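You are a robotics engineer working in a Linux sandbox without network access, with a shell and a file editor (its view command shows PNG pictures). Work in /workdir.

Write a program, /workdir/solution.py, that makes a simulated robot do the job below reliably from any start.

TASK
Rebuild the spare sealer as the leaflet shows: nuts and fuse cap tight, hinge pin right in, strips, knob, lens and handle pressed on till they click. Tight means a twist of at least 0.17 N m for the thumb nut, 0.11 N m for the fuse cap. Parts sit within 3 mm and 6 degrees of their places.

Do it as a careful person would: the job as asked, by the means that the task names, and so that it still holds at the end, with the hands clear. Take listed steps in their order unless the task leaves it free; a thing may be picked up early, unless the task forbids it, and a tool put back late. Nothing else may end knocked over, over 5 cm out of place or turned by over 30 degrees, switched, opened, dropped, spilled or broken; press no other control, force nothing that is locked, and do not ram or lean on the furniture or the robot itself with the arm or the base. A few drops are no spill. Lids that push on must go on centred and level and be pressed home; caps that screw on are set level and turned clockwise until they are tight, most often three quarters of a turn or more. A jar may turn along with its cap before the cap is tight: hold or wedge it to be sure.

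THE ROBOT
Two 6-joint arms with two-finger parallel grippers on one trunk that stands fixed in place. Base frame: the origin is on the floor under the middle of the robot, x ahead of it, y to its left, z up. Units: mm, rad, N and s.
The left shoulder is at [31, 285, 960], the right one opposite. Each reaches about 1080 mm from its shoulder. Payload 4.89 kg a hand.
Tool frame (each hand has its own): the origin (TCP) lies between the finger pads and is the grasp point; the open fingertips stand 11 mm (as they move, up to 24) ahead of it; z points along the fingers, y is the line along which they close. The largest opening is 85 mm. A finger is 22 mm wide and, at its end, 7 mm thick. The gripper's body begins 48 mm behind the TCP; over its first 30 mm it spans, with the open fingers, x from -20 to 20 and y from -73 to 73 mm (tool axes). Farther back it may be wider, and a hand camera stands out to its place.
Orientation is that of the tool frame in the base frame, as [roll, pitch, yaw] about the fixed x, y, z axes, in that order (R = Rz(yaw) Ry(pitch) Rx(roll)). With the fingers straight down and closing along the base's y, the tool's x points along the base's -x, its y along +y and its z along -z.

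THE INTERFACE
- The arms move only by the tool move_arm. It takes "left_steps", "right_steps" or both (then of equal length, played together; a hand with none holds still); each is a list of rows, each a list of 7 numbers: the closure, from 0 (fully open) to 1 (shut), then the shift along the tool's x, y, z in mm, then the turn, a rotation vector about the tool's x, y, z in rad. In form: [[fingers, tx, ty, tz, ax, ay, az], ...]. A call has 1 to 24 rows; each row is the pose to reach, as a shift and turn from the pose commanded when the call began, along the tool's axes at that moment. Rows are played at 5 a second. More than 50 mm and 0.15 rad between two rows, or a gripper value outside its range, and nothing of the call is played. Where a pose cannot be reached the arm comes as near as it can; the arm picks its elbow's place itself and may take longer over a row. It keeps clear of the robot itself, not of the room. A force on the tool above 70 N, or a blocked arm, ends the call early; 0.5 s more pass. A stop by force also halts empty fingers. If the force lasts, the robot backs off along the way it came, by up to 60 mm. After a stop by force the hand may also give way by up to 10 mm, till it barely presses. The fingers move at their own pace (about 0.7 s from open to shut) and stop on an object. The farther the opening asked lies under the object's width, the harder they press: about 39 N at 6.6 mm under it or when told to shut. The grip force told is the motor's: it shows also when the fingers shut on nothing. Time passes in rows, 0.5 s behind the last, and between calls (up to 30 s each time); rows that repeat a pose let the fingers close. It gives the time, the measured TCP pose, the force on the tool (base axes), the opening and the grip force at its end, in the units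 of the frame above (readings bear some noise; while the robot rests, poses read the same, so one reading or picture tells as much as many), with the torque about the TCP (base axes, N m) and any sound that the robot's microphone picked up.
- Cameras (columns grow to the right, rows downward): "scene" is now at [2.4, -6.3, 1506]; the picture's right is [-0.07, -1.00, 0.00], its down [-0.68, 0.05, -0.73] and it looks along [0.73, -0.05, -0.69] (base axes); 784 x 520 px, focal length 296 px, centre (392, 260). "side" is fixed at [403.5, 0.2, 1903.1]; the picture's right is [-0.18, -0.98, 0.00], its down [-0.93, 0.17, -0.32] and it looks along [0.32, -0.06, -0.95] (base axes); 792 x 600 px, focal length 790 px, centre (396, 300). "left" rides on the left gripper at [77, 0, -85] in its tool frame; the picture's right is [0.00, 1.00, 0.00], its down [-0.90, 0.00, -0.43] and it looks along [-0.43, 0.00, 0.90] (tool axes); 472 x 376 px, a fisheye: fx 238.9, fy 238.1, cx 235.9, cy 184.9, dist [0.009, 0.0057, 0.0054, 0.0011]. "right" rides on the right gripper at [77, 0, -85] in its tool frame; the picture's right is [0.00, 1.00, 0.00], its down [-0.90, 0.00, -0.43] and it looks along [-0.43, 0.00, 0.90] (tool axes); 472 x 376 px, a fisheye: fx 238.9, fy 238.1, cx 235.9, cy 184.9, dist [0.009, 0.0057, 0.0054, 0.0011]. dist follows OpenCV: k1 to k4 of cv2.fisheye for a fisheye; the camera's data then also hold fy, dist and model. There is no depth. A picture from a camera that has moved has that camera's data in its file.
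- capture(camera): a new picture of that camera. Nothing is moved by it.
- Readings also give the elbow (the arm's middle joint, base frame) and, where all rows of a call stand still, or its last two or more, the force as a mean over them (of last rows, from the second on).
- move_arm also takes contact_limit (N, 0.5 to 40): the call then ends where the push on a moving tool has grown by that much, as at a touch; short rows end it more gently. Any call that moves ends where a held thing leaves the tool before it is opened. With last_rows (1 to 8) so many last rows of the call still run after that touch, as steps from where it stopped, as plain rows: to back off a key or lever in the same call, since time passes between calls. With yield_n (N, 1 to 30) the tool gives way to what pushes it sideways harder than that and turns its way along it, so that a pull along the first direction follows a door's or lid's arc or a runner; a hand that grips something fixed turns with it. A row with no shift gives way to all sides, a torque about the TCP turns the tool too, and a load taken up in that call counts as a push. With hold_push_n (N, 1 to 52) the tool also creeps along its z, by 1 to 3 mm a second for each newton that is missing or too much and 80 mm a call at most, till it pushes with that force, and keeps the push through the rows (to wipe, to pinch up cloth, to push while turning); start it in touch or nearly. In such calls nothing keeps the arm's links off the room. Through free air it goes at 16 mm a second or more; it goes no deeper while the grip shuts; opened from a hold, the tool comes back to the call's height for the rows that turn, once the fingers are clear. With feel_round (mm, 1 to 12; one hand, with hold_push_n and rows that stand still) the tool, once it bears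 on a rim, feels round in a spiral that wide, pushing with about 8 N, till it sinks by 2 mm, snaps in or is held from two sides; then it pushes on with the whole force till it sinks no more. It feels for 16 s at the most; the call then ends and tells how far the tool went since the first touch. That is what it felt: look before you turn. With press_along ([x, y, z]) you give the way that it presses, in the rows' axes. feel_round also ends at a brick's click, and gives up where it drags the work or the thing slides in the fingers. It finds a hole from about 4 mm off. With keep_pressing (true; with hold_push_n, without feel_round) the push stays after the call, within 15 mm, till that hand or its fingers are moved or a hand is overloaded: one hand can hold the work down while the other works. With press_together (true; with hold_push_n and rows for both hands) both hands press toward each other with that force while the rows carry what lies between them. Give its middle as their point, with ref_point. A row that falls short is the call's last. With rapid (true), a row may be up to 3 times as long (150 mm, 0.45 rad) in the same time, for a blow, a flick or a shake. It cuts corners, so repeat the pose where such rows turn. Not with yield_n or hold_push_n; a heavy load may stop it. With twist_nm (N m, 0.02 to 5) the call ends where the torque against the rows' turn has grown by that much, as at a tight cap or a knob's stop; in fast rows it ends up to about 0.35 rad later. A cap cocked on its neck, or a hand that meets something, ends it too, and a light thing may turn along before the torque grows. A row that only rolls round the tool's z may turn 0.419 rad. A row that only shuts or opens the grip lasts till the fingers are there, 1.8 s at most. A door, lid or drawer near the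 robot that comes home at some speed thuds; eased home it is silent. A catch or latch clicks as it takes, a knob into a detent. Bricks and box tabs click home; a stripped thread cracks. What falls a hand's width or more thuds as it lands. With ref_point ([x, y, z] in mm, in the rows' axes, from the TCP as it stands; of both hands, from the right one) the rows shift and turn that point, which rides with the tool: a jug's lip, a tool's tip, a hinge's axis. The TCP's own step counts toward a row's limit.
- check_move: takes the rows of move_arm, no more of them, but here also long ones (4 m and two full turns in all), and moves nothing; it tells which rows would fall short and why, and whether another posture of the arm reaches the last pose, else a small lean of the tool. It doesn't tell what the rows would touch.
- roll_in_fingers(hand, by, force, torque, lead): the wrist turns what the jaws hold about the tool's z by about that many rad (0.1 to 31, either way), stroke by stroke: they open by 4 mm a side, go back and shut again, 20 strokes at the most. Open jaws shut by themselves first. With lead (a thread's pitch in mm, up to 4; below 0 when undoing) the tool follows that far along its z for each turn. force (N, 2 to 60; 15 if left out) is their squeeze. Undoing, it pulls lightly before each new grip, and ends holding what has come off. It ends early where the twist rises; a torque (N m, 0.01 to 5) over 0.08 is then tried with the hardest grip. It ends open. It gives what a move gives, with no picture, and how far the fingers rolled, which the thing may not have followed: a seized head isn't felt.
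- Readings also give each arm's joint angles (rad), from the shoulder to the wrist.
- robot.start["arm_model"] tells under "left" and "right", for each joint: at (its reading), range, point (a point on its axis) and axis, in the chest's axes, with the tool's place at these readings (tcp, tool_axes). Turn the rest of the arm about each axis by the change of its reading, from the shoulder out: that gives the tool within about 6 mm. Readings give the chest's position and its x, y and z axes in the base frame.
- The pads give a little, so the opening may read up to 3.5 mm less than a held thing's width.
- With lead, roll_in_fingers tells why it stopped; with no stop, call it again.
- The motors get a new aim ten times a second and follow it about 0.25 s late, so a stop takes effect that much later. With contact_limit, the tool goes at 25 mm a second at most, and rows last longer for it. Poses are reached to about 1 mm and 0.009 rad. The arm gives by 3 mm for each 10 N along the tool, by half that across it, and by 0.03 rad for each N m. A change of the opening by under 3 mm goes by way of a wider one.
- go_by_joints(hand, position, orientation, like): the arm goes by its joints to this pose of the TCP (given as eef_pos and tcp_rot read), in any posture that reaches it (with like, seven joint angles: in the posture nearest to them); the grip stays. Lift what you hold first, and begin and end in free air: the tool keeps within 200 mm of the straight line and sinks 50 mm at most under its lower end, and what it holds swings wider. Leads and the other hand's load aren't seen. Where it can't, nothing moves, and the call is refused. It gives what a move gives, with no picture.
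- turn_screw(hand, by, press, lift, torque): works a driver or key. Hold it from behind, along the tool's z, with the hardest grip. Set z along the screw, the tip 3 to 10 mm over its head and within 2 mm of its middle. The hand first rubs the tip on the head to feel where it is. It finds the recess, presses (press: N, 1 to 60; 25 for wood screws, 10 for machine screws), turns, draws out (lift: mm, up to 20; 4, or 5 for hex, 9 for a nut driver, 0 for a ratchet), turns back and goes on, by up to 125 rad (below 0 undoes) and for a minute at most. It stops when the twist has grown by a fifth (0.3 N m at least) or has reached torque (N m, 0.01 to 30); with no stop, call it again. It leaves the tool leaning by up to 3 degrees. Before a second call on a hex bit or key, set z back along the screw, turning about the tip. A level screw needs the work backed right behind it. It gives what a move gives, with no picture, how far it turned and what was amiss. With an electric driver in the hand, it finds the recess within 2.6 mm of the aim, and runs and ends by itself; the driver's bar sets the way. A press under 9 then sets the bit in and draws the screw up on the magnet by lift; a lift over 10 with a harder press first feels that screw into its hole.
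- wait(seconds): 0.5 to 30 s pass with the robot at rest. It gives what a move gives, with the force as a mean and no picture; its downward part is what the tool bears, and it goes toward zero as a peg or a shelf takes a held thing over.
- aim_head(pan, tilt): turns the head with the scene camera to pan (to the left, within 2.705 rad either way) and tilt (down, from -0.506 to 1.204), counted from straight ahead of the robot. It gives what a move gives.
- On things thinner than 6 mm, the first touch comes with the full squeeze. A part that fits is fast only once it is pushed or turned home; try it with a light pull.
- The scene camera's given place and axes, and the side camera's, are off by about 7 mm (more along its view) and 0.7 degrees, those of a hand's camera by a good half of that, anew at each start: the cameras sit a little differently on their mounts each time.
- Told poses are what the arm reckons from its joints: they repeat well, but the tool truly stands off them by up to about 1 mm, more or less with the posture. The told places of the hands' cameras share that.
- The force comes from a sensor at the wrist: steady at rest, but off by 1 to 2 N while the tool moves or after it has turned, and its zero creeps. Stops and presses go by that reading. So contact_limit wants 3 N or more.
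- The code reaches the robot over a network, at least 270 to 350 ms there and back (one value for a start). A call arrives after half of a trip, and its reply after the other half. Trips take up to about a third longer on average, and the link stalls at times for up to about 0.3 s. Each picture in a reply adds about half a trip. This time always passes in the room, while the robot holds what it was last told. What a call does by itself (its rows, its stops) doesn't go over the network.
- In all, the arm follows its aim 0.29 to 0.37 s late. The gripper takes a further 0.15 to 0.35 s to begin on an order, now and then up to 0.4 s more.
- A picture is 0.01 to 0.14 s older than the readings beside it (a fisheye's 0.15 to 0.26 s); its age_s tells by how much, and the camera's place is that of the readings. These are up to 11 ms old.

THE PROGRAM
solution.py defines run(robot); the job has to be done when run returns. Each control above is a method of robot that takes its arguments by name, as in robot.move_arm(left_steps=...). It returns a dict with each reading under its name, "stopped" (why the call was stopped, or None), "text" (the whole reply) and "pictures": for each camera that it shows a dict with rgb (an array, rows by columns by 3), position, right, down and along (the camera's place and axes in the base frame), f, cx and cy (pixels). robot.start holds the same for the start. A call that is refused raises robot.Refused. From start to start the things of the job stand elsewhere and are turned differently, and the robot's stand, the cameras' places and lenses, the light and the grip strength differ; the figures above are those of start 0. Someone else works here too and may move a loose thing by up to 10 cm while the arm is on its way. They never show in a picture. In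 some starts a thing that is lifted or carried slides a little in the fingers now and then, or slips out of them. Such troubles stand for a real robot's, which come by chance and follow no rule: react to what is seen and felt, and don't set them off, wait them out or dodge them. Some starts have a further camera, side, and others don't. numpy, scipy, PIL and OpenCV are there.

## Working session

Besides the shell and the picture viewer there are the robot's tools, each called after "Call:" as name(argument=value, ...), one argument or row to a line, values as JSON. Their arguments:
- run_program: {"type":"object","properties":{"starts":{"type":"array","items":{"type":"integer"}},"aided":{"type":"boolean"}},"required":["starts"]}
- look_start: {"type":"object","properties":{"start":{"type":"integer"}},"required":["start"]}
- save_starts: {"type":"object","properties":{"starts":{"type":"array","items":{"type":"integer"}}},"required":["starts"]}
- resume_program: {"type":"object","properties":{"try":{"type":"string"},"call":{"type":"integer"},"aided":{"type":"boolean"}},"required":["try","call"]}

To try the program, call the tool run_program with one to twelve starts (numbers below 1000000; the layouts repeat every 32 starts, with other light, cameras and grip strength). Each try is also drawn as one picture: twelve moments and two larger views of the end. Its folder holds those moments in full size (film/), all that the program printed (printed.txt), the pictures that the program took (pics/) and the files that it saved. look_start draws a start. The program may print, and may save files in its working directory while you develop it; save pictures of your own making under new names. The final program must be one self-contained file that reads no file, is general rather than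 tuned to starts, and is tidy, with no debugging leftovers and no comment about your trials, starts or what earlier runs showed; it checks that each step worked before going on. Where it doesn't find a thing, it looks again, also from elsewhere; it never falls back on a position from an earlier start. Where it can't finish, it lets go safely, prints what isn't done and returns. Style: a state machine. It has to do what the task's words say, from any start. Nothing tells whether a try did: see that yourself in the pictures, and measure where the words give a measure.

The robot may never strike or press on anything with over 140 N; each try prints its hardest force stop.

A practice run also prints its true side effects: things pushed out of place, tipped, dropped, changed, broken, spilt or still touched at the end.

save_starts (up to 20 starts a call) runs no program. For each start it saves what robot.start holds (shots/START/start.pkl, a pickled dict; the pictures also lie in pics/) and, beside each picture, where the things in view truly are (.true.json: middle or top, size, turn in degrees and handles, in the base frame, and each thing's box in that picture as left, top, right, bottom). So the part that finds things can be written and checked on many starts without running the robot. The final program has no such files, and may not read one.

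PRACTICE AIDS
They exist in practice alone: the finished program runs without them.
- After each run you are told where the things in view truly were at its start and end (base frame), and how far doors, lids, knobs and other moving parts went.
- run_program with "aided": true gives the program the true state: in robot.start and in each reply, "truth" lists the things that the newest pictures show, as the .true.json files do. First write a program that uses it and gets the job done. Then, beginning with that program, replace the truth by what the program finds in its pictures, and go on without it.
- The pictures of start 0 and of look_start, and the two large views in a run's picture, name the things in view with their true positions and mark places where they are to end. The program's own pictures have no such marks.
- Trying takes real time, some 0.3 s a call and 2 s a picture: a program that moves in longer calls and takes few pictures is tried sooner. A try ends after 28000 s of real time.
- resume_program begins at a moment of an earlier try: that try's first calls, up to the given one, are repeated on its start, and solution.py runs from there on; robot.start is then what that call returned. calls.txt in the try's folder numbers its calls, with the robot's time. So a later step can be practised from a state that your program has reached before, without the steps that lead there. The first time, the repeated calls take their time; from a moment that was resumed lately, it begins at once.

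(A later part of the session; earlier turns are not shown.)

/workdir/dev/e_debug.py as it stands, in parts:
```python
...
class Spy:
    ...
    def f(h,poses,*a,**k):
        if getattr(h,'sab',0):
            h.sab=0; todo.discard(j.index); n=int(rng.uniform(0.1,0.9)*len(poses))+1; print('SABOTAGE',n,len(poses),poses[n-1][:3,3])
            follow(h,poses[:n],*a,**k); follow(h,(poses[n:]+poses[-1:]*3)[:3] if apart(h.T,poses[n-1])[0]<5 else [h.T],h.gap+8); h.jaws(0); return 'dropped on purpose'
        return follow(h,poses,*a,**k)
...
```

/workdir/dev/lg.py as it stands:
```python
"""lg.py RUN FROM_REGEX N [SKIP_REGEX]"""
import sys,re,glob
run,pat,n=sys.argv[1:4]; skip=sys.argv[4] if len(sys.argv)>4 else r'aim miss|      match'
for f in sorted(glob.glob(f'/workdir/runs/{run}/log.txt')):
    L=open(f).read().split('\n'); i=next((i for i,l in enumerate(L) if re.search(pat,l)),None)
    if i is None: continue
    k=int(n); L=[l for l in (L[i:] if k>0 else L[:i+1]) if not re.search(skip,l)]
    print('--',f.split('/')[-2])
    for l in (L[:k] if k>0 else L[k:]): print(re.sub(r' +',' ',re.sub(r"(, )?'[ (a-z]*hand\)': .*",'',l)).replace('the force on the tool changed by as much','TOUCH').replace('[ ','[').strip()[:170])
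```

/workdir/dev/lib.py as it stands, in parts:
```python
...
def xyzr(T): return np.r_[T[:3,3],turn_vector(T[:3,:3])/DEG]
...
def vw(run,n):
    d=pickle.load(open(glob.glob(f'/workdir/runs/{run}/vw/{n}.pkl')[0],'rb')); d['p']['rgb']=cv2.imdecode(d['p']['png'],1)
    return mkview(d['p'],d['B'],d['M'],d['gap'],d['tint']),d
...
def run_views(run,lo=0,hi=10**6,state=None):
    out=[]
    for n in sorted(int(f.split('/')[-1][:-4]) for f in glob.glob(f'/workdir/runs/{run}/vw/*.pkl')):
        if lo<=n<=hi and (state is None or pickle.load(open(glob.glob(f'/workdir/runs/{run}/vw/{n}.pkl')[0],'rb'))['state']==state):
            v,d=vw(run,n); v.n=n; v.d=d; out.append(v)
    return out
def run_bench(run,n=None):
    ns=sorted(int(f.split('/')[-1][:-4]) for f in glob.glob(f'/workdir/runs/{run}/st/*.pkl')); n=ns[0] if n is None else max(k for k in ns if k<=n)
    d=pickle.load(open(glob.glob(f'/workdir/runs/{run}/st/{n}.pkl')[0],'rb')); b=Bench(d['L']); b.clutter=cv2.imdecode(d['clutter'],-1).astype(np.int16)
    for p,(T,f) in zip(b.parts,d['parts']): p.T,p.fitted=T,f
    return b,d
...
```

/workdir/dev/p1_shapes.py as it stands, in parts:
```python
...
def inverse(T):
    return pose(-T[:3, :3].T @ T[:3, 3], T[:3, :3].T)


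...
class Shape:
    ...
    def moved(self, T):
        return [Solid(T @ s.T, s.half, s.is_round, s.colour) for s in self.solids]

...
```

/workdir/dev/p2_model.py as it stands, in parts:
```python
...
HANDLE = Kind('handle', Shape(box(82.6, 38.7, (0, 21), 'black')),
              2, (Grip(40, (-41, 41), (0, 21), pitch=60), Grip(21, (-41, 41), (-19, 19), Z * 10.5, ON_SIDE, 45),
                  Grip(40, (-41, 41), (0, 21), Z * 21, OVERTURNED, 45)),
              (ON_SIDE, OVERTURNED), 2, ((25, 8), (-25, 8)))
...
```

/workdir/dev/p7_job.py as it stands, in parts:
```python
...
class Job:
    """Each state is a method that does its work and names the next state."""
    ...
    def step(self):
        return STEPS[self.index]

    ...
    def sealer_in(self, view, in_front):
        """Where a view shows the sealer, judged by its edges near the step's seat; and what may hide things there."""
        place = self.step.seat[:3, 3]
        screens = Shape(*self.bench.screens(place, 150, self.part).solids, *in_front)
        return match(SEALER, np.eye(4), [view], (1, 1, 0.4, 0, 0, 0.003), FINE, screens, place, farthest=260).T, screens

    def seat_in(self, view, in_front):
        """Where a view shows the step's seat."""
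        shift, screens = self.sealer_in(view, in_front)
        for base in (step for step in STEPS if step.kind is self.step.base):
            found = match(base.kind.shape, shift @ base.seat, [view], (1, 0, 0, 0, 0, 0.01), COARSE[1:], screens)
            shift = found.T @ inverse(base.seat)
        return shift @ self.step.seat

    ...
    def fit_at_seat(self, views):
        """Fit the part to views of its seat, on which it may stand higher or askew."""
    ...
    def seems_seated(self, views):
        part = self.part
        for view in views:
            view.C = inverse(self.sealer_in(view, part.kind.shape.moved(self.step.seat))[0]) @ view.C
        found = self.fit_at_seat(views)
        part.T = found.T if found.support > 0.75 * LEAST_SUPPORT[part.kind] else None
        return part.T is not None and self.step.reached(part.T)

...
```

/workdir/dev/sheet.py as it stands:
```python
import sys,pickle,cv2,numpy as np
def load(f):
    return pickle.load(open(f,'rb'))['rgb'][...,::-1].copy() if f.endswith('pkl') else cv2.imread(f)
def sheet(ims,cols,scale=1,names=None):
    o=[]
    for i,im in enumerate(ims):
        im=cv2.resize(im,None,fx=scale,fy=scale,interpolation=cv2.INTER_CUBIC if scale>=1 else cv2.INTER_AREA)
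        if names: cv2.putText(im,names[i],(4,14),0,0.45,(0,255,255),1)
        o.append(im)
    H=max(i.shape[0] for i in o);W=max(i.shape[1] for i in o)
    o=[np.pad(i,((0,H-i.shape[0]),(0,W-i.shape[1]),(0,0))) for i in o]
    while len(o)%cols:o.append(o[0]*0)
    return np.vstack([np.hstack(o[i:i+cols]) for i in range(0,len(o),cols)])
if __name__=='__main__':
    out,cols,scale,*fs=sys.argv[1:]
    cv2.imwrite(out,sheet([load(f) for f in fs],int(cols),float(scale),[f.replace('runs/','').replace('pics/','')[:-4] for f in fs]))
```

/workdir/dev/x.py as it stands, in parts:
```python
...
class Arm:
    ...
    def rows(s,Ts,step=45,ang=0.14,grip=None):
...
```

Call:
run_program(
  starts=[147,156,157,158,159,160,161,162,163,164,165,166],
  aided=true,
)

```text
start 147: the program ran to its end; ended at 1355 s after 593 calls; force stops 0; side effects: none; picture: runs/026_start147/film.png
truly, at the start (base frame, mm): ceramic bush middle [944.0, -284.0, 747.0], turned -81.0 degrees; ceramic bush middle [830.0, -379.0, 747.0], turned 124.0 degrees; insulating bar middle [780.0, 104.0, 748.0], turned -95.0 degrees; heating element middle [699.0, -62.0, 761.0], turned -87.0 degrees; glass cloth cover middle [979.0, 200.0, 749.0], turned 9.0 degrees; timer module middle [662.0, 381.0, 757.0], turned -104.0 degrees; cartridge fuse middle [623.0, -403.0, 759.0], turned -138.0 degrees; rubber buffer middle [764.0, -215.0, 761.0], turned -27.0 degrees; spare sealer arm middle [650.0, -61.0, 776.0], turned -90.0 degrees; hinge pin middle [679.0, -390.0, 757.0], turned -90.0 degrees; thumb nut middle [731.0, -323.0, 746.0], turned 85.0 degrees; thumb nut middle [781.0, -357.0, 746.0], turned 119.0 degrees; clamp strip middle [833.0, 298.0, 753.0], turned -15.0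 degrees; clamp strip middle [834.0, 406.0, 753.0], turned 166.0 degrees; timer knob middle [845.0, -489.0, 749.0], turned -152.0 degrees; fuse cap middle [787.0, -486.0, 754.0], turned 93.0 degrees
truly, at the end (base frame, mm): ceramic bush middle [893.0, 76.0, 797.0], turned -97.0 degrees; ceramic bush middle [893.0, -165.0, 797.0], turned -136.0 degrees; insulating bar middle [893.0, -44.0, 797.0], turned -90.0 degrees; heating element middle [893.0, -45.0, 807.0], turned -90.0 degrees; glass cloth cover middle [894.0, -44.0, 799.0], turned -90.0 degrees; timer module middle [825.0, 39.0, 807.0], turned -90.0 degrees; cartridge fuse middle [825.0, -60.0, 809.0], turned -107.0 degrees; rubber buffer middle [893.0, 116.0, 811.0], turned -66.0 degrees; spare sealer arm middle [892.0, -52.0, 834.0], turned -90.0 degrees; hinge pin middle [888.0, -221.0, 829.0], turned -90.0 degrees; thumb nut middle [893.0, 75.0, 816.0], turned 93.0 degrees; thumb nut middle [893.0, -165.0, 816.0], turned 171.0 degrees; clamp strip middle [914.0, -45.0, 805.0], turned 90.0 degrees; clamp strip middle [872.0, -45.0, 805.0], turned 90.0 degrees; timer knob middle [827.0, 39.0, 825.0], turned -122.0 degrees; fuse cap middle [825.0, -60.0, 818.0], turned 81.0 degrees

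start 156: the program ran to its end; ended at 1896 s after 839 calls; force stops 0; side effects: none; picture: runs/026_start156/film.png
truly, at the start (base frame, mm): ceramic bush middle [730.0, -545.0, 747.0], turned 140.0 degrees; ceramic bush middle [766.0, -232.0, 747.0], turned -145.0 degrees; insulating bar middle [740.0, -160.0, 765.0], turned -90.0 degrees; heating element middle [702.0, -160.0, 761.0], turned -90.0 degrees; glass cloth cover middle [864.0, 105.0, 749.0], turned 8.0 degrees; timer module middle [765.0, 6.0, 757.0], turned -89.0 degrees; cartridge fuse middle [787.0, -478.0, 759.0], turned 73.0 degrees; rubber buffer middle [988.0, -274.0, 761.0], turned 78.0 degrees; spare sealer arm middle [650.0, -162.0, 776.0], turned -90.0 degrees; hinge pin middle [618.0, -453.0, 746.0], turned 167.0 degrees; thumb nut middle [906.0, -420.0, 746.0], turned -34.0 degrees; thumb nut middle [879.0, -498.0, 746.0], turned -60.0 degrees; clamp strip middle [824.0, 218.0, 753.0], turned -2.0 degrees; clamp strip middle [797.0, 305.0, 753.0], turned -8.0 degrees; timer knob middle [829.0, -590.0, 749.0], turned 26.0 degrees; fuse cap middle [859.0, -656.0, 754.0], turned 166.0 degrees
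truly, at the end (base frame, mm): ceramic bush middle [894.0, -25.0, 797.0], turned -123.0 degrees; ceramic bush middle [893.0, -266.0, 797.0], turned 123.0 degrees; insulating bar middle [893.0, -146.0, 797.0], turned -90.0 degrees; heating element middle [892.0, -146.0, 807.0], turned -90.0 degrees; glass cloth cover middle [894.0, -146.0, 799.0], turned 90.0 degrees; timer module middle [826.0, -61.0, 807.0], turned -90.0 degrees; cartridge fuse middle [825.0, -161.0, 809.0], turned 102.0 degrees; rubber buffer middle [893.0, 16.0, 811.0], turned 143.0 degrees; spare sealer arm middle [892.0, -152.0, 834.0], turned -90.0 degrees; hinge pin middle [888.0, -320.0, 829.0], turned -90.0 degrees; thumb nut middle [893.0, -25.0, 816.0], turned -24.0 degrees; thumb nut middle [893.0, -265.0, 816.0], turned -9.0 degrees; clamp strip middle [872.0, -145.0, 805.0], turned 90.0 degrees; clamp strip middle [914.0, -145.0, 805.0], turned 90.0 degrees; timer knob middle [828.0, -61.0, 825.0], turned 83.0 degrees; fuse cap middle [825.0, -160.0, 818.0], turned 169.0 degrees

start 157: the program ran to its end; ended at 1523 s after 717 calls; force stops 0; side effects: none; picture: runs/026_start157/film.png
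truly, at the start (base frame, mm): ceramic bush middle [629.0, -500.0, 747.0], turned 145.0 degrees; ceramic bush middle [1005.0, -503.0, 747.0], turned -165.0 degrees; insulating bar middle [740.0, -110.0, 765.0], turned -90.0 degrees; heating element middle [702.0, -110.0, 761.0], turned -90.0 degrees; glass cloth cover middle [849.0, 160.0, 749.0], turned 0.0 degrees; timer module middle [687.0, 165.0, 757.0], turned -9.0 degrees; cartridge fuse middle [644.0, -388.0, 759.0], turned -55.0 degrees; rubber buffer middle [781.0, -160.0, 761.0], turned 142.0 degrees; spare sealer arm middle [650.0, -111.0, 776.0], turned -90.0 degrees; hinge pin middle [679.0, -440.0, 757.0], turned -90.0 degrees; thumb nut middle [767.0, -343.0, 746.0], turned 141.0 degrees; thumb nut middle [880.0, -452.0, 746.0], turned -99.0 degrees; clamp strip middle [866.0, 233.0, 753.0], turned -4.0 degrees; clamp strip middle [931.0, 304.0, 753.0], turned 155.0 degrees; timer knob middle [789.0, -546.0, 749.0], turned -27.0 degrees; fuse cap middle [869.0, -564.0, 754.0], turned 173.0 degrees
truly, at the end (base frame, mm): ceramic bush middle [892.0, -215.0, 797.0], turned -111.0 degrees; ceramic bush middle [893.0, 25.0, 797.0], turned -76.0 degrees; insulating bar middle [893.0, -96.0, 797.0], turned -90.0 degrees; heating element middle [893.0, -95.0, 807.0], turned -90.0 degrees; glass cloth cover middle [894.0, -95.0, 799.0], turned 90.0 degrees; timer module middle [826.0, -10.0, 807.0], turned -90.0 degrees; cartridge fuse middle [826.0, -110.0, 809.0], turned -36.0 degrees; rubber buffer middle [892.0, 66.0, 811.0], turned 73.0 degrees; spare sealer arm middle [894.0, -101.0, 834.0], turned -90.0 degrees; hinge pin middle [889.0, -270.0, 829.0], turned -90.0 degrees; thumb nut middle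 [893.0, -215.0, 816.0], turned 177.0 degrees; thumb nut middle [893.0, 25.0, 816.0], turned -87.0 degrees; clamp strip middle [914.0, -95.0, 805.0], turned 90.0 degrees; clamp strip middle [872.0, -95.0, 805.0], turned 90.0 degrees; timer knob middle [829.0, -10.0, 825.0], turned 13.0 degrees; fuse cap middle [825.0, -110.0, 818.0], turned 160.0 degrees

start 158: the program ran to its end; ended at 1367 s after 617 calls; force stops 0; side effects: none; picture: runs/026_start158/film.png
truly, at the start (base frame, mm): ceramic bush middle [672.0, -411.0, 747.0], turned -90.0 degrees; ceramic bush middle [775.0, -167.0, 747.0], turned 2.0 degrees; insulating bar middle [740.0, -10.0, 765.0], turned -90.0 degrees; heating element middle [702.0, -10.0, 761.0], turned -90.0 degrees; glass cloth cover middle [786.0, 239.0, 749.0], turned 0.0 degrees; timer module middle [652.0, 243.0, 757.0], turned 52.0 degrees; cartridge fuse middle [719.0, -274.0, 759.0], turned -84.0 degrees; rubber buffer middle [757.0, -419.0, 761.0], turned 33.0 degrees; spare sealer arm middle [650.0, -11.0, 776.0], turned -90.0 degrees; hinge pin middle [674.0, -304.0, 749.0], turned -66.0 degrees; thumb nut middle [892.0, -306.0, 746.0], turned -92.0 degrees; thumb nut middle [839.0, -320.0, 746.0], turned -23.0 degrees; clamp strip middle [942.0, 354.0, 753.0], turned -14.0 degrees; clamp strip middle [859.0, 424.0, 753.0], turned 16.0 degrees; timer knob middle [769.0, -363.0, 749.0], turned 48.0 degrees; fuse cap middle [864.0, -410.0, 754.0], turned -11.0 degrees
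truly, at the end (base frame, mm): ceramic bush middle [892.0, 125.0, 797.0], turned -20.0 degrees; ceramic bush middle [893.0, -115.0, 797.0], turned 82.0 degrees; insulating bar middle [894.0, 6.0, 797.0], turned -90.0 degrees; heating element middle [893.0, 5.0, 807.0], turned -90.0 degrees; glass cloth cover middle [893.0, 5.0, 799.0], turned -90.0 degrees; timer module middle [825.0, 90.0, 807.0], turned -90.0 degrees; cartridge fuse middle [825.0, -9.0, 809.0], turned -64.0 degrees; rubber buffer middle [893.0, 167.0, 811.0], turned 69.0 degrees; spare sealer arm middle [893.0, -1.0, 834.0], turned -90.0 degrees; hinge pin middle [888.0, -170.0, 829.0], turned -90.0 degrees; thumb nut middle [893.0, 125.0, 816.0], turned -82.0 degrees; thumb nut middle [893.0, -115.0, 816.0], turned 17.0 degrees; clamp strip middle [914.0, 5.0, 805.0], turned -90.0 degrees; clamp strip middle [872.0, 5.0, 805.0], turned -90.0 degrees; timer knob middle [827.0, 90.0, 825.0], turned 118.0 degrees; fuse cap middle [825.0, -10.0, 818.0], turned -33.0 degrees

start 159: the program ran to its end; ended at 1375 s after 614 calls; force stops 0; side effects: none; picture: runs/026_start159/film.png
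truly, at the start (base frame, mm): ceramic bush middle [951.0, -9.0, 747.0], turned 179.0 degrees; ceramic bush middle [851.0, -239.0, 747.0], turned 153.0 degrees; insulating bar middle [740.0, -10.0, 765.0], turned -90.0 degrees; heating element middle [702.0, -10.0, 761.0], turned -90.0 degrees; glass cloth cover middle [815.0, 252.0, 749.0], turned -1.0 degrees; timer module middle [731.0, 409.0, 757.0], turned 107.0 degrees; cartridge fuse middle [735.0, -255.0, 759.0], turned -83.0 degrees; rubber buffer middle [772.0, -452.0, 761.0], turned 90.0 degrees; spare sealer arm middle [650.0, -12.0, 776.0], turned -90.0 degrees; hinge pin middle [661.0, -310.0, 749.0], turned -106.0 degrees; thumb nut middle [780.0, -242.0, 746.0], turned 164.0 degrees; thumb nut middle [922.0, -364.0, 746.0], turned 11.0 degrees; clamp strip middle [865.0, 342.0, 753.0], turned -17.0 degrees; clamp strip middle [891.0, 442.0, 753.0], turned 171.0 degrees; timer knob middle [737.0, -353.0, 749.0], turned -10.0 degrees; fuse cap middle [849.0, -373.0, 754.0], turned 138.0 degrees
truly, at the end (base frame, mm): ceramic bush middle [892.0, -115.0, 797.0], turned -88.0 degrees; ceramic bush middle [893.0, 125.0, 797.0], turned 170.0 degrees; insulating bar middle [893.0, 5.0, 797.0], turned -90.0 degrees; heating element middle [893.0, 5.0, 807.0], turned -90.0 degrees; glass cloth cover middle [893.0, 4.0, 799.0], turned -90.0 degrees; timer module middle [825.0, 90.0, 807.0], turned -90.0 degrees; cartridge fuse middle [825.0, -11.0, 809.0], turned -60.0 degrees; rubber buffer middle [893.0, 166.0, 811.0], turned 144.0 degrees; spare sealer arm middle [892.0, -1.0, 834.0], turned -90.0 degrees; hinge pin middle [888.0, -170.0, 829.0], turned -90.0 degrees; thumb nut middle [893.0,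 125.0, 816.0], turned 169.0 degrees; thumb nut middle [893.0, -115.0, 816.0], turned 67.0 degrees; clamp strip middle [914.0, 5.0, 805.0], turned -90.0 degrees; clamp strip middle [872.0, 5.0, 805.0], turned 90.0 degrees; timer knob middle [827.0, 90.0, 825.0], turned 59.0 degrees; fuse cap middle [825.0, -10.0, 818.0], turned 120.0 degrees

start 160: the program ran to its end; ended at 1466 s after 642 calls; force stops 0; side effects: none; picture: runs/026_start160/film.png
truly, at the start (base frame, mm): ceramic bush middle [885.0, -496.0, 747.0], turned -21.0 degrees; ceramic bush middle [875.0, -335.0, 747.0], turned -55.0 degrees; insulating bar middle [769.0, -331.0, 749.0], turned -101.0 degrees; heating element middle [694.0, -111.0, 757.0], turned -88.0 degrees; glass cloth cover middle [837.0, 164.0, 749.0], turned 5.0 degrees; timer module middle [783.0, 271.0, 757.0], turned 180.0 degrees; cartridge fuse middle [675.0, -366.0, 759.0], turned -90.0 degrees; rubber buffer middle [838.0, -371.0, 761.0], turned 0.0 degrees; spare sealer arm middle [650.0, -112.0, 776.0], turned -90.0 degrees; hinge pin middle [661.0, -440.0, 756.0], turned -87.0 degrees; thumb nut middle [1060.0, -359.0, 746.0], turned 96.0 degrees; thumb nut middle [876.0, -446.0, 746.0], turned -41.0 degrees; clamp strip middle [840.0, 225.0, 753.0], turned 0.0 degrees; clamp strip middle [974.0, 323.0, 753.0], turned -26.0 degrees; timer knob middle [721.0, -493.0, 749.0], turned 157.0 degrees; fuse cap middle [815.0, -497.0, 754.0], turned 40.0 degrees
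truly, at the end (base frame, mm): ceramic bush middle [893.0, 25.0, 797.0], turned 74.0 degrees; ceramic bush middle [893.0, -216.0, 797.0], turned 109.0 degrees; insulating bar middle [892.0, -96.0, 797.0], turned -90.0 degrees; heating element middle [892.0, -96.0, 807.0], turned -90.0 degrees; glass cloth cover middle [894.0, -94.0, 799.0], turned 90.0 degrees; timer module middle [825.0, -11.0, 807.0], turned -90.0 degrees; cartridge fuse middle [825.0, -111.0, 809.0], turned -70.0 degrees; rubber buffer middle [893.0, 65.0, 811.0], turned 61.0 degrees; spare sealer arm middle [894.0, -101.0, 834.0], turned -90.0 degrees; hinge pin middle [888.0, -270.0, 829.0], turned -90.0 degrees; thumb nut middle [893.0, 25.0, 816.0], turned 95.0 degrees; thumb nut middle [893.0, -215.0, 816.0], turned 11.0 degrees; clamp strip middle [872.0, -95.0, 805.0], turned -90.0 degrees; clamp strip middle [914.0, -95.0, 805.0], turned 90.0 degrees; timer knob middle [827.0, -11.0, 825.0], turned -163.0 degrees; fuse cap middle [825.0, -110.0, 818.0], turned 25.0 degrees

start 161: the program ran to its end; ended at 1327 s after 656 calls; force stops 0; side effects: none; picture: runs/026_start161/film.png
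truly, at the start (base frame, mm): ceramic bush middle [824.0, -580.0, 747.0], turned 149.0 degrees; ceramic bush middle [682.0, -534.0, 747.0], turned -72.0 degrees; insulating bar middle [762.0, -123.0, 747.0], turned -88.0 degrees; heating element middle [710.0, -200.0, 761.0], turned -86.0 degrees; glass cloth cover middle [887.0, 93.0, 749.0], turned -163.0 degrees; timer module middle [740.0, 93.0, 757.0], turned 29.0 degrees; cartridge fuse middle [742.0, -449.0, 759.0], turned 44.0 degrees; rubber buffer middle [987.0, -319.0, 761.0], turned -79.0 degrees; spare sealer arm middle [650.0, -162.0, 776.0], turned -90.0 degrees; hinge pin middle [656.0, -454.0, 749.0], turned -93.0 degrees; thumb nut middle [828.0, -384.0, 746.0], turned -92.0 degrees; thumb nut middle [814.0, -433.0, 746.0], turned 110.0 degrees; clamp strip middle [840.0, 193.0, 753.0], turned 13.0 degrees; clamp strip middle [752.0, 274.0, 753.0], turned 171.0 degrees; timer knob middle [830.0, -495.0, 749.0], turned -105.0 degrees; fuse cap middle [941.0, -499.0, 754.0], turned -115.0 degrees
truly, at the end (base frame, mm): ceramic bush middle [893.0, -265.0, 797.0], turned -104.0 degrees; ceramic bush middle [893.0, -25.0, 797.0], turned 78.0 degrees; insulating bar middle [893.0, -146.0, 797.0], turned -90.0 degrees; heating element middle [893.0, -146.0, 807.0], turned 90.0 degrees; glass cloth cover middle [894.0, -145.0, 799.0], turned -90.0 degrees; timer module middle [826.0, -60.0, 807.0], turned -90.0 degrees; cartridge fuse middle [825.0, -160.0, 809.0], turned 64.0 degrees; rubber buffer middle [893.0, 16.0, 811.0], turned 12.0 degrees; spare sealer arm middle [894.0, -151.0, 834.0], turned -90.0 degrees; hinge pin middle [888.0, -320.0, 829.0], turned -90.0 degrees; thumb nut middle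 [893.0, -265.0, 816.0], turned 38.0 degrees; thumb nut middle [893.0, -25.0, 816.0], turned 77.0 degrees; clamp strip middle [872.0, -145.0, 805.0], turned 90.0 degrees; clamp strip middle [914.0, -145.0, 805.0], turned -90.0 degrees; timer knob middle [829.0, -60.0, 825.0], turned -64.0 degrees; fuse cap middle [825.0, -160.0, 818.0], turned -127.0 degrees

start 162: the program ran to its end; ended at 1349 s after 607 calls; force stops 0; side effects: none; picture: runs/026_start162/film.png
truly, at the start (base frame, mm): ceramic bush middle [762.0, -255.0, 747.0], turned 116.0 degrees; ceramic bush middle [1050.0, -396.0, 747.0], turned -55.0 degrees; insulating bar middle [740.0, -110.0, 765.0], turned -90.0 degrees; heating element middle [702.0, -110.0, 761.0], turned -90.0 degrees; glass cloth cover middle [912.0, 145.0, 749.0], turned -22.0 degrees; timer module middle [742.0, 159.0, 757.0], turned -119.0 degrees; cartridge fuse middle [694.0, -463.0, 759.0], turned 73.0 degrees; rubber buffer middle [940.0, -347.0, 761.0], turned 55.0 degrees; spare sealer arm middle [650.0, -112.0, 776.0], turned -90.0 degrees; hinge pin middle [750.0, -471.0, 746.0], turned -128.0 degrees; thumb nut middle [799.0, -337.0, 746.0], turned -74.0 degrees; thumb nut middle [896.0, -449.0, 746.0], turned -129.0 degrees; clamp strip middle [704.0, 235.0, 753.0], turned -5.0 degrees; clamp strip middle [965.0, 311.0, 753.0], turned 13.0 degrees; timer knob middle [739.0, -571.0, 749.0], turned 148.0 degrees; fuse cap middle [748.0, -384.0, 754.0], turned -151.0 degrees
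truly, at the end (base frame, mm): ceramic bush middle [893.0, -216.0, 797.0], turned 35.0 degrees; ceramic bush middle [893.0, 24.0, 797.0], turned -16.0 degrees; insulating bar middle [894.0, -95.0, 797.0], turned -90.0 degrees; heating element middle [893.0, -95.0, 807.0], turned -90.0 degrees; glass cloth cover middle [893.0, -95.0, 799.0], turned -90.0 degrees; timer module middle [826.0, -10.0, 807.0], turned -90.0 degrees; cartridge fuse middle [824.0, -111.0, 809.0], turned 106.0 degrees; rubber buffer middle [893.0, 65.0, 811.0], turned 122.0 degrees; spare sealer arm middle [892.0, -101.0, 834.0], turned -90.0 degrees; hinge pin middle [888.0, -270.0, 829.0], turned -90.0 degrees; thumb nut middle [893.0, -215.0, 816.0], turned -82.0 degrees; thumb nut middle [893.0, 25.0, 816.0], turned -111.0 degrees; clamp strip middle [914.0, -95.0, 805.0], turned 90.0 degrees; clamp strip middle [872.0, -95.0, 805.0], turned -90.0 degrees; timer knob middle [829.0, -10.0, 825.0], turned -171.0 degrees; fuse cap middle [825.0, -110.0, 818.0], turned -170.0 degrees

start 163: the program ran to its end; ended at 1397 s after 610 calls; force stops 0; side effects: none; picture: runs/026_start163/film.png
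truly, at the start (base frame, mm): ceramic bush middle [1050.0, -414.0, 747.0], turned -154.0 degrees; ceramic bush middle [785.0, -92.0, 747.0], turned 28.0 degrees; insulating bar middle [916.0, -264.0, 747.0], turned 177.0 degrees; heating element middle [709.0, -61.0, 761.0], turned -93.0 degrees; glass cloth cover middle [819.0, 168.0, 749.0], turned -14.0 degrees; timer module middle [828.0, 383.0, 757.0], turned 132.0 degrees; cartridge fuse middle [617.0, -312.0, 759.0], turned 125.0 degrees; rubber buffer middle [758.0, -545.0, 761.0], turned 9.0 degrees; spare sealer arm middle [650.0, -62.0, 776.0], turned -90.0 degrees; hinge pin middle [647.0, -406.0, 746.0], turned -101.0 degrees; thumb nut middle [905.0, -299.0, 746.0], turned -104.0 degrees; thumb nut middle [879.0, -384.0, 746.0], turned -56.0 degrees; clamp strip middle [806.0, 265.0, 753.0], turned -2.0 degrees; clamp strip middle [845.0, 309.0, 753.0], turned 8.0 degrees; timer knob middle [736.0, -371.0, 749.0], turned -93.0 degrees; fuse cap middle [954.0, -337.0, 754.0], turned 95.0 degrees
truly, at the end (base frame, mm): ceramic bush middle [893.0, 75.0, 797.0], turned -95.0 degrees; ceramic bush middle [892.0, -165.0, 797.0], turned 116.0 degrees; insulating bar middle [892.0, -45.0, 797.0], turned 90.0 degrees; heating element middle [894.0, -46.0, 807.0], turned -90.0 degrees; glass cloth cover middle [892.0, -45.0, 799.0], turned 90.0 degrees; timer module middle [825.0, 40.0, 807.0], turned -90.0 degrees; cartridge fuse middle [824.0, -60.0, 809.0], turned 144.0 degrees; spare sealer arm middle [894.0, -51.0, 834.0], turned -90.0 degrees; hinge pin middle [888.0, -220.0, 829.0], turned -90.0 degrees; thumb nut middle [893.0, -165.0, 816.0], turned -4.0 degrees; thumb nut middle [893.0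, 75.0, 816.0], turned -32.0 degrees; clamp strip middle [872.0, -45.0, 805.0], turned -90.0 degrees; clamp strip middle [914.0, -45.0, 805.0], turned 90.0 degrees; timer knob middle [828.0, 40.0, 825.0], turned -62.0 degrees; fuse cap middle [825.0, -60.0, 818.0], turned 66.0 degrees; lamp lens middle [825.0, -125.0, 798.0], turned 42.0 degrees

start 164: the program ran to its end; ended at 1329 s after 600 calls; force stops 0; side effects: none; picture: runs/026_start164/film.png
truly, at the start (base frame, mm): ceramic bush middle [768.0, -358.0, 747.0], turned -112.0 degrees; ceramic bush middle [719.0, -501.0, 747.0], turned -104.0 degrees; insulating bar middle [773.0, 135.0, 761.0], turned 95.0 degrees; heating element middle [706.0, -100.0, 761.0], turned -93.0 degrees; glass cloth cover middle [852.0, 184.0, 749.0], turned 12.0 degrees; timer module middle [679.0, 198.0, 757.0], turned 55.0 degrees; cartridge fuse middle [848.0, -345.0, 759.0], turned 66.0 degrees; rubber buffer middle [963.0, -142.0, 761.0], turned -7.0 degrees; spare sealer arm middle [650.0, -62.0, 776.0], turned -90.0 degrees; hinge pin middle [646.0, -362.0, 746.0], turned -153.0 degrees; thumb nut middle [771.0, -283.0, 746.0], turned -159.0 degrees; thumb nut middle [959.0, -404.0, 746.0], turned -99.0 degrees; clamp strip middle [937.0, 278.0, 753.0], turned -1.0 degrees; clamp strip middle [863.0, 348.0, 753.0], turned 169.0 degrees; timer knob middle [759.0, -457.0, 749.0], turned -100.0 degrees; fuse cap middle [849.0, -412.0, 754.0], turned -79.0 degrees
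truly, at the end (base frame, mm): ceramic bush middle [893.0, -166.0, 797.0], turned -13.0 degrees; ceramic bush middle [894.0, 75.0, 797.0], turned -23.0 degrees; insulating bar middle [893.0, -45.0, 797.0], turned -90.0 degrees; heating element middle [893.0, -45.0, 807.0], turned 90.0 degrees; glass cloth cover middle [894.0, -46.0, 799.0], turned 90.0 degrees; timer module middle [825.0, 39.0, 807.0], turned -90.0 degrees; cartridge fuse middle [825.0, -61.0, 809.0], turned 86.0 degrees; rubber buffer middle [894.0, 116.0, 811.0], turned 40.0 degrees; spare sealer arm middle [892.0, -52.0, 834.0], turned -90.0 degrees; hinge pin middle [888.0, -221.0, 829.0], turned -90.0 degrees; thumb nut middle [893.0, -165.0, 816.0], turned -117.0 degrees; thumb nut middle [893.0, 75.0, 816.0], turned -78.0 degrees; clamp strip middle [914.0, -45.0, 805.0], turned 90.0 degrees; clamp strip middle [872.0, -45.0, 805.0], turned 90.0 degrees; timer knob middle [828.0, 39.0, 825.0], turned -69.0 degrees; fuse cap middle [825.0, -60.0, 818.0], turned -104.0 degrees

start 165: the program ran to its end; ended at 1317 s after 585 calls; force stops 0; side effects: none; picture: runs/026_start165/film.png
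truly, at the start (base frame, mm): ceramic bush middle [649.0, -578.0, 747.0], turned -149.0 degrees; ceramic bush middle [962.0, -262.0, 747.0], turned 172.0 degrees; insulating bar middle [746.0, -114.0, 762.0], turned -90.0 degrees; heating element middle [703.0, -190.0, 761.0], turned -94.0 degrees; glass cloth cover middle [985.0, 75.0, 749.0], turned 166.0 degrees; timer module middle [721.0, 50.0, 757.0], turned -82.0 degrees; cartridge fuse middle [738.0, -523.0, 759.0], turned 9.0 degrees; rubber buffer middle [784.0, -231.0, 761.0], turned -39.0 degrees; spare sealer arm middle [650.0, -211.0, 776.0], turned -90.0 degrees; hinge pin middle [679.0, -540.0, 757.0], turned -90.0 degrees; thumb nut middle [783.0, -444.0, 746.0], turned -94.0 degrees; thumb nut middle [871.0, -506.0, 746.0], turned 67.0 degrees; clamp strip middle [706.0, 110.0, 753.0], turned -4.0 degrees; clamp strip middle [879.0, 247.0, 753.0], turned 10.0 degrees; timer knob middle [768.0, -577.0, 749.0], turned -57.0 degrees; fuse cap middle [853.0, -442.0, 754.0], turned -137.0 degrees
truly, at the end (base frame, mm): ceramic bush middle [893.0, -315.0, 797.0], turned 22.0 degrees; ceramic bush middle [893.0, -75.0, 797.0], turned -98.0 degrees; insulating bar middle [893.0, -195.0, 797.0], turned -90.0 degrees; heating element middle [893.0, -195.0, 807.0], turned -90.0 degrees; glass cloth cover middle [893.0, -194.0, 799.0], turned -90.0 degrees; timer module middle [825.0, -110.0, 807.0], turned -89.0 degrees; cartridge fuse middle [824.0, -210.0, 809.0], turned 40.0 degrees; rubber buffer middle [893.0, -34.0, 811.0], turned -160.0 degrees; spare sealer arm middle [893.0, -201.0, 834.0], turned -90.0 degrees; hinge pin middle [889.0, -370.0, 829.0], turned -90.0 degrees; thumb nut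 middle [893.0, -75.0, 816.0], turned -106.0 degrees; thumb nut middle [893.0, -315.0, 816.0], turned 3.0 degrees; clamp strip middle [914.0, -195.0, 805.0], turned 90.0 degrees; clamp strip middle [872.0, -195.0, 805.0], turned 90.0 degrees; timer knob middle [828.0, -110.0, 825.0], turned -26.0 degrees; fuse cap middle [825.0, -210.0, 818.0], turned -108.0 degrees

start 166: the program ran to its end; ended at 1651 s after 685 calls; force stops 0; side effects: none; picture: runs/026_start166/film.png
truly, at the start (base frame, mm): ceramic bush middle [838.0, -371.0, 747.0], turned -144.0 degrees; ceramic bush middle [878.0, -331.0, 747.0], turned 91.0 degrees; insulating bar middle [990.0, 99.0, 747.0], turned 91.0 degrees; heating element middle [719.0, -7.0, 761.0], turned -90.0 degrees; glass cloth cover middle [901.0, 246.0, 749.0], turned 20.0 degrees; timer module middle [620.0, 265.0, 757.0], turned 19.0 degrees; cartridge fuse middle [628.0, -228.0, 759.0], turned 15.0 degrees; rubber buffer middle [974.0, -138.0, 761.0], turned 71.0 degrees; spare sealer arm middle [650.0, -11.0, 776.0], turned -90.0 degrees; hinge pin middle [683.0, -306.0, 753.0], turned 58.0 degrees; thumb nut middle [891.0, -293.0, 746.0], turned -89.0 degrees; thumb nut middle [743.0, -257.0, 746.0], turned -78.0 degrees; clamp strip middle [830.0, 328.0, 753.0], turned -1.0 degrees; clamp strip middle [924.0, 397.0, 753.0], turned 12.0 degrees; timer knob middle [836.0, -441.0, 749.0], turned -5.0 degrees; fuse cap middle [824.0, -253.0, 754.0], turned 144.0 degrees
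truly, at the end (base frame, mm): ceramic bush middle [893.0, 125.0, 797.0], turned -73.0 degrees; ceramic bush middle [892.0, -115.0, 797.0], turned 142.0 degrees; insulating bar middle [894.0, 5.0, 797.0], turned 90.0 degrees; heating element middle [893.0, 6.0, 807.0], turned -90.0 degrees; glass cloth cover middle [894.0, 6.0, 799.0], turned -90.0 degrees; timer module middle [825.0, 91.0, 807.0], turned -90.0 degrees; cartridge fuse middle [825.0, -9.0, 809.0], turned 14.0 degrees; rubber buffer middle [893.0, 166.0, 811.0], turned 61.0 degrees; spare sealer arm middle [894.0, -1.0, 834.0], turned -90.0 degrees; hinge pin middle [889.0, -170.0, 829.0], turned -90.0 degrees; thumb nut middle [893.0, 125.0, 816.0], turned -84.0 degrees; thumb nut middle [893.0, -115.0, 816.0], turned -35.0 degrees; clamp strip middle [872.0, 5.0, 805.0], turned -90.0 degrees; clamp strip middle [914.0, 5.0, 805.0], turned -90.0 degrees; timer knob middle [827.0, 91.0, 825.0], turned 66.0 degrees; fuse cap middle [825.0, -10.0, 818.0], turned 108.0 degrees
```

```bash
cd /workdir; python3 dev/sm.py '026*' '!|^17 ' 260; grep -c "is rebuilt" runs/026*/log.txt | tr '\n' ' ' | sed 's/runs.026_//g; s/.log.txt//g'; python3 dev/lg.py 026_start147 '== insert 17' 32 'aim miss|      match|OVER' | cut -c1-130 | tail -20
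```

```text
-- 026_start147 finish 16 t1346.7 call591 cpu79
9 buffer #365 l1 SLIP !left hand was held up: stopped in row 8  F(z21 t0/0 e1) l1 o15 o5 feel o0 C1(0.7,0.0)87
17 handle #560 l1 o14 snap o0 C3(1.9,0.9)77
-- 026_start156 finish 16 t1890.3 call838 cpu171
15 arm #598 r0 SLIP !right hand was held up: stopped in row 1 F(z39 t31/0 e6) r2 !fingers did not get it F(z29 t68/67 e2) r9 !fingers did not get it F(z29 t59/59 e1) r7 !fingers did not get it F(z29 t59/58 e2) r7 !fingers met something on way down F(z29 t59/58
16 pin #749 r2 SLIP !right hand was held up: stopped in row 1 F(z6 t85/7 e2) r4w8p7>r1 set_d r1 o52 o15 feel o0 press
17 handle #808 r1 o14 snap o-1 C3(2.3,1.3)74
-- 026_start157 finish 16 t1517.6 call716 cpu82
5 nut #303 r0 !is no longer where was F(z6 t0/0 e2) r0 o19 o5 T28 C1(0.5,0.6)68
11 module #516 r0 SLIP !right hand was held up: stopped in row 1 F(z18 t0/0 e1) r0 o12 o0 C1(0.1,0.8)96
17 handle #684 l1 o14 snap o0 C3(2.2,0.9)78
-- 026_start158 finish 16 t1359.2 call615 cpu83
17 handle #537 l0 SLIP !left hand was held up: stopped in row 18 F(z10 t0) l0 SLIP !left hand was held up: stopped in row 10 F(z10 t0) l0 o14 snap o0 o-1 C3(0.5,1.5)70
-- 026_start159 finish 16 t1367.0 call612 cpu87
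17 handle #581 l0 H(-0,4,1d) o15 snap o0 C3(1.9,0.9)70
-- 026_start160 finish 16 t1459.7 call641 cpu75
17 handle #608 l1 o14 snap o0 o-1 C3(0.7,1.0)72
-- 026_start161 finish 16 t1321.1 call655 cpu73
3 element #106 r1 o26 o22 feel o5 C4(1.1,5.0)84 !is not in its place press feel C4(0.7,0.2)89
17 handle #625 r1 o14 o8 feel snap o-1 C3(1.9,0.7)79
-- 026_start162 finish 16 t1342.9 call606 cpu73
17 handle #574 l1 o14 snap o0 C3(2.1,1.0)79
-- 026_start163 finish 16 t1388.1 call608 cpu75
3 element #107 r1 o26 o4 C4(1.1,5.2)79 !is not in its place press feel C4(0.7,0.3)83
17 handle #578 l1 o15 snap o0 C3(1.1,0.7)71
-- 026_start164 finish 16 t1321.0 call598 cpu85
15 arm #499 r1 o37 o14 feel o-1 !did not go in o-1 H(1,21,-5d) SLIP !slipped out of fingers F(z93 t0/0 e1) C4(3.6,1.6)50
17 handle #567 l1 o14 snap o0 C3(2.4,1.0)73
-- 026_start165 finish 16 t1311.2 call584 cpu75
17 handle #555 r1 o14 snap o-1 C3(0.6,1.6)76
-- 026_start166 finish 16 t1642.8 call683 cpu114
8 strip #323 l2 SLIP !left hand was held up: stopped in row 8  F(z14 t0/0 e2) l2 o11 snap o1 o0 C4(0.5,1.2)83
15 arm #502 r1 SLIP !right hand was held up: stopped in row 1 F(z39 t91/90 e2) l7w18^>r5 hand o38 o-2 C4(1.2,1.5)53
16 pin #569 r7w8>r1 set_d r1 H(2,5,-2d) o52 o40 feel o38 feel o-1 !did not go in o-1 o52 o15 feel o1 !did not go in o0 set_d !did not come down on table set_d F(z6 t85/13 e2) r4 o52 o8 press
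17 handle #652 l0 o14 snap o0 C3(1.2,0.3)73
start147:1 start156:1 start157:1 start158:1 start159:1 start160:1 start161:1 start162:1 start163:1 start164:1 start165:1 start166:1 #574 t1311 l4 conta10 > [29.4 148.5 137.7] F -0.2 -0.4 8.0 M 0.41 0.08 -0.02 g 40.0 35.7
#575 t1312 l1 > [29.4 148.7 137.8] F 0.8 -0.3 2.1 M 0.17 0.07 -0.05 g 40.0 35.9
#576 capture left []
HELD [0.2 -0.04 0.08] [-0.01 0.6 0.07]
#577 t1314 l1 > [29.5 148.2 137.9] F -0.3 0.1 1.2 M 0.31 0.01 -0.02 g 40.0 36.1
#578 t1316 l1 > [29.6 148.3 137.8] F 0.1 0.1 -0.3 M -0.02 0.02 -0.01 g 44.0 0.1
#579 t1317 l2 > [29.5 148. 163.3] F 0.5 -0.1 0.1 M 0.03 0.07 -0.02 g 44.0 0.0
== check 17 handle t1317.3 call579 cpu78
#580 t1319 l1 > [29.5 148. 163.5] F 0.1 0.1 0.2 M -0.01 0.02 -0.01 g 70.0 0.1
#581 t1322 l10 > [44. 163.8 221.1] F 2.4 2.0 3.5 M -0.17 0.58 0.07 g 85.1 0.0
#582 capture left []
#583 t1327 l13 > [20.9 145.3 209.8] F -0.6 -1.1 -1.3 M 0.14 -0.13 -0.04 g 85.1 0.0
#584 capture left []
#585 t1332 l20 > [20.9 145.7 210.1] F 4.1 3.8 6.4 M -0.42 0.95 0.21 g 85.1 0.0
#586 capture left []
CHECK 3 [1.85 0.89] 0.77 3.0
== plan 16 hinge pin t1332.3 call586 cpu79
== press 16 hinge pin t1332.3 call586 cpu79
#587 t1337 l11 > [-51.5 -154.2 137.6] F 3.0 2.9 3.0 M -0.18 0.69 -0.12 g 0.0 26.5
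#588 t1340 l8 conta5 > [-51.2 -154.2 102.9] F -0.1 -0.3 0.6 M 0.07 0.01 0.02 g 0.0 26.3
```

```bash
cd /workdir/dev; cat > c6.py <<'EOF'
from lib import *
import re
for r in sorted(glob.glob('/workdir/runs/'+sys.argv[1])):
    run=r.split('/')[-1]; b,d=run_bench(run,10**6)
    class R: start=None
    j=Job(R); j.bench=b; j.index=17
    ns=sorted(int(f.split('/')[-1][:-4]) for f in glob.glob(r+'/vw/*.pkl'))[-6:]
    vs=run_views(run,ns[0]); o=''
    for v in vs[:3]:
        if v.d['held'] is None: continue
        T=v.d['T']@v.d['held']; S=j.sealer_in(v,HANDLE.shape.moved(T))[0]@j.step.seat; A=j.seat_in(v,HANDLE.shape.moved(T))
        o+=f' | sealer {(S-j.step.seat)[0,3]:.1f} arm {(A-S)[0,3]:.1f} held {(T-S)[0,3]:.1f}'
    j.seems_seated(vs[3:]); m=j.fit_at_seat(vs[3:])
    L=open(r+'/log.txt').read(); L=L[L.rindex('== insert 17'):L.rindex('== check 17')]; rows=re.findall(r'> \[\s*([-\d.]+).*?F (\S+) (\S+) (\S+)',L)[-5:]
    print(run[-3:],o,'=>',xyzr(inverse(j.step.seat)@m.T)[[1,5]].round(1),' '.join(f'{a[0]}/{a[1]},{a[3]}' for a in rows[:4]))
EOF
python3 c6.py '026*'; python3 c6.py '019*' | cut -c1-200
```

```text
147  | sealer 0.0 arm -0.2 held -0.4 | sealer 0.0 arm -0.4 held -0.4 | sealer 0.0 arm -0.7 held -0.6 => [-1.3 -0.1] 29.4/-0.2,8.0 29.4/0.8,2.1 29.5/-0.3,1.2 29.6/0.1,-0.3
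156  | sealer 0.6 arm -2.0 held -0.5 | sealer 0.5 arm -1.9 held -1.8 | sealer 0.5 arm -1.3 held -2.1 => [-1.6  0.4] 28.4/-1.4,7.4 28.4/-0.3,2.5 29.7/-2.5,0.9 30.3/0.0,0.0
157  | sealer 0.0 arm 3.2 held -0.4 | sealer -0.1 arm 3.7 held 3.3 | sealer -0.1 arm 3.2 held 3.1 => [ 1.7 -0.7] 32.9/0.2,8.1 32.8/0.3,2.7 30.9/2.7,2.5 30.1/0.0,-0.3
158  | sealer 0.1 arm -0.5 held -0.2 | sealer 0.1 arm -0.4 held -0.5 | sealer -0.1 arm 0.7 held -0.2 => [ 0.  -0.1] 29.9/-1.3,8.0 29.9/-0.2,2.5 29.9/0.1,0.6 29.9/-0.1,0.1
159  | sealer 0.1 arm -1.6 held -0.1 | sealer 0.1 arm -1.6 held -1.8 | sealer 0.1 arm -1.1 held -1.5 => [-1.7  0.2] 28.5/-1.3,7.5 28.5/-0.4,1.5 29.5/-1.2,0.8 29.9/0.4,-0.3
160  | sealer 0.1 arm 1.4 held -0.0 | sealer -0.0 arm 1.4 held 1.5 | sealer 0.2 arm 1.4 held 1.1 => [-0.  -0.8] 31.5/-0.5,7.7 31.4/0.0,2.2 30.3/1.5,1.8 30.3/0.3,0.2
161  | sealer 0.0 arm 1.6 held 0.1 | sealer 0.2 arm 1.4 held 1.3 | sealer 0.2 arm 2.8 held 1.3 => [ 1.6 -0.4] 31.8/-0.5,0.9 31.9/-0.3,0.5 30.8/0.6,-1.3 30.9/0.0,0.1
162  | sealer 0.2 arm -2.2 held -0.6 | sealer -0.0 arm -2.1 held -2.3 | sealer 0.1 arm -1.6 held -2.8 => [-2.1 -0. ] 27.5/-1.3,7.4 27.6/-0.2,2.0 29.2/-2.8,1.9 30.2/-0.6,-0.4
163  | sealer 0.2 arm 1.1 held -0.1 | sealer -0.0 arm 1.3 held 1.5 | sealer 0.1 arm 1.8 held 1.1 => [ 0.8 -0.1] 31.4/-1.1,7.9 31.2/0.2,2.4 30.4/0.6,0.8 30.4/0.3,0.0
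164  | sealer 0.2 arm -2.4 held -0.3 | sealer 0.1 arm -2.5 held -2.4 | sealer 0.1 arm -1.9 held -2.5 => [-2.   0.6] 27.7/-1.0,7.8 27.8/-0.1,1.3 29.1/-1.8,1.2 30.3/-0.2,-0.6
165  | sealer 1.1 arm -0.6 held -1.0 | sealer 1.2 arm -0.5 held -0.6 | sealer 1.0 arm -0.5 held -0.2 => [-0.3  0.2] 30.7/-0.2,7.7 30.6/0.1,2.1 30.9/-0.2,0.6 30.9/0.2,0.0
166  | sealer 0.0 arm 1.2 held 0.0 | sealer 0.3 arm 0.9 held 1.0 | sealer 0.1 arm 2.1 held 1.1 => [ 0.6 -0.1] 31.2/-1.9,8.5 31.2/-1.0,2.6 30.4/1.0,1.6 30.5/-0.3,0.4
104  | sealer 0.9 arm -1.1 held -0.8 | sealer 0.8 arm -1.1 held -1.1 => [-0.4  0.4] 30./-0.2,-0.2 29.8/-0.3,-1.0 29.7/-1.8,7.7 29.7/0.0,0.5
105  | sealer 0.1 arm -0.1 held -0.0 | sealer 0.1 arm -0.2 held -0.1 => [-0.5  0.1] 30.1/0.3,-0.4 29.8/-0.5,-0.3 30.1/-0.7,8.4 30./0.4,-0.1
107  | sealer 0.1 arm 0.5 held -0.3 | sealer 0.1 arm 0.5 held 0.4 => [0.7 0.2] 30.6/-0.1,-0.1 30.7/1.8,-1.7 31.1/0.1,0.9 31.1/0.2,-0.2
112  | sealer -0.1 arm 1.6 held 0.3 | sealer -0.0 arm 1.4 held 1.6 => [ 2.3 -0.5] 32./-0.6,-0.7 31.9/0.7,0.2 32.2/-1.1,7.7 32.1/-0.7,-0.4
113  | sealer 0.3 arm 0.4 held -0.4 | sealer 0.3 arm 0.4 held 0.3 => [-0.1  0.2] 30.4/-0.1,-0.2 29.9/0.1,1.3 30./-0.6,8.9 29.9/0.0,-0.3
114  | sealer 0.5 arm -2.0 held -0.6 | sealer 0.4 arm -2.1 held -2.0 => [-1.4  0.4] 28.1/-0.4,0.5 28.3/0.1,0.5 28.3/0.3,1.1 28.3/0.0,-0.5
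115  | sealer 0.1 arm 0.9 held -0.1 | sealer 0.4 arm 1.0 held 0.7 => [ 0.2 -0.4] 31./-0.1,0.5 30.7/0.1,-0.5 30.9/-0.7,8.6 30.8/-0.1,0.8
116  | sealer 0.1 arm 1.3 held -0.2 | sealer -0.0 arm 1.5 held 1.3 => [ 0.5 -0.3] 30.9/0.3,1.1 30.8/0.4,0.8 31./-0.2,1.2 31./-0.4,0.0
117  | sealer 0.4 arm -0.4 held -0.3 | sealer 0.2 arm -0.2 held -0.1 => [-0.2  0.1] 30.3/-0.2,-0.9 30./-1.3,-0.7 29.9/-1.0,8.2 29.8/0.0,-0.1
118  | sealer 0.3 arm -3.5 held -0.1 | sealer 0.3 arm -3.6 held -3.5 => [-2.7  0.5] 27.5/-0.1,-0.5 27.3/-0.6,-1.0 27.4/-1.9,8.2 27.4/0.1,0.2
119  | sealer -0.1 arm 0.7 held 0.1 | sealer 0.2 arm 0.5 held 0.4 => [-0.  -0.4] 30.9/-0.3,-0.4 30.5/0.0,-1.4 30.5/-1.4,8.0 30.4/-0.2,-0.3
120  | sealer 0.3 arm -0.6 held -0.6 | sealer -0.2 arm -0.5 held -0.3 => [-1.1  0.3] 29./-0.1,-0.4 29./-0.5,-0.4 29.2/-0.8,8.2 29.2/-0.4,0.3
```

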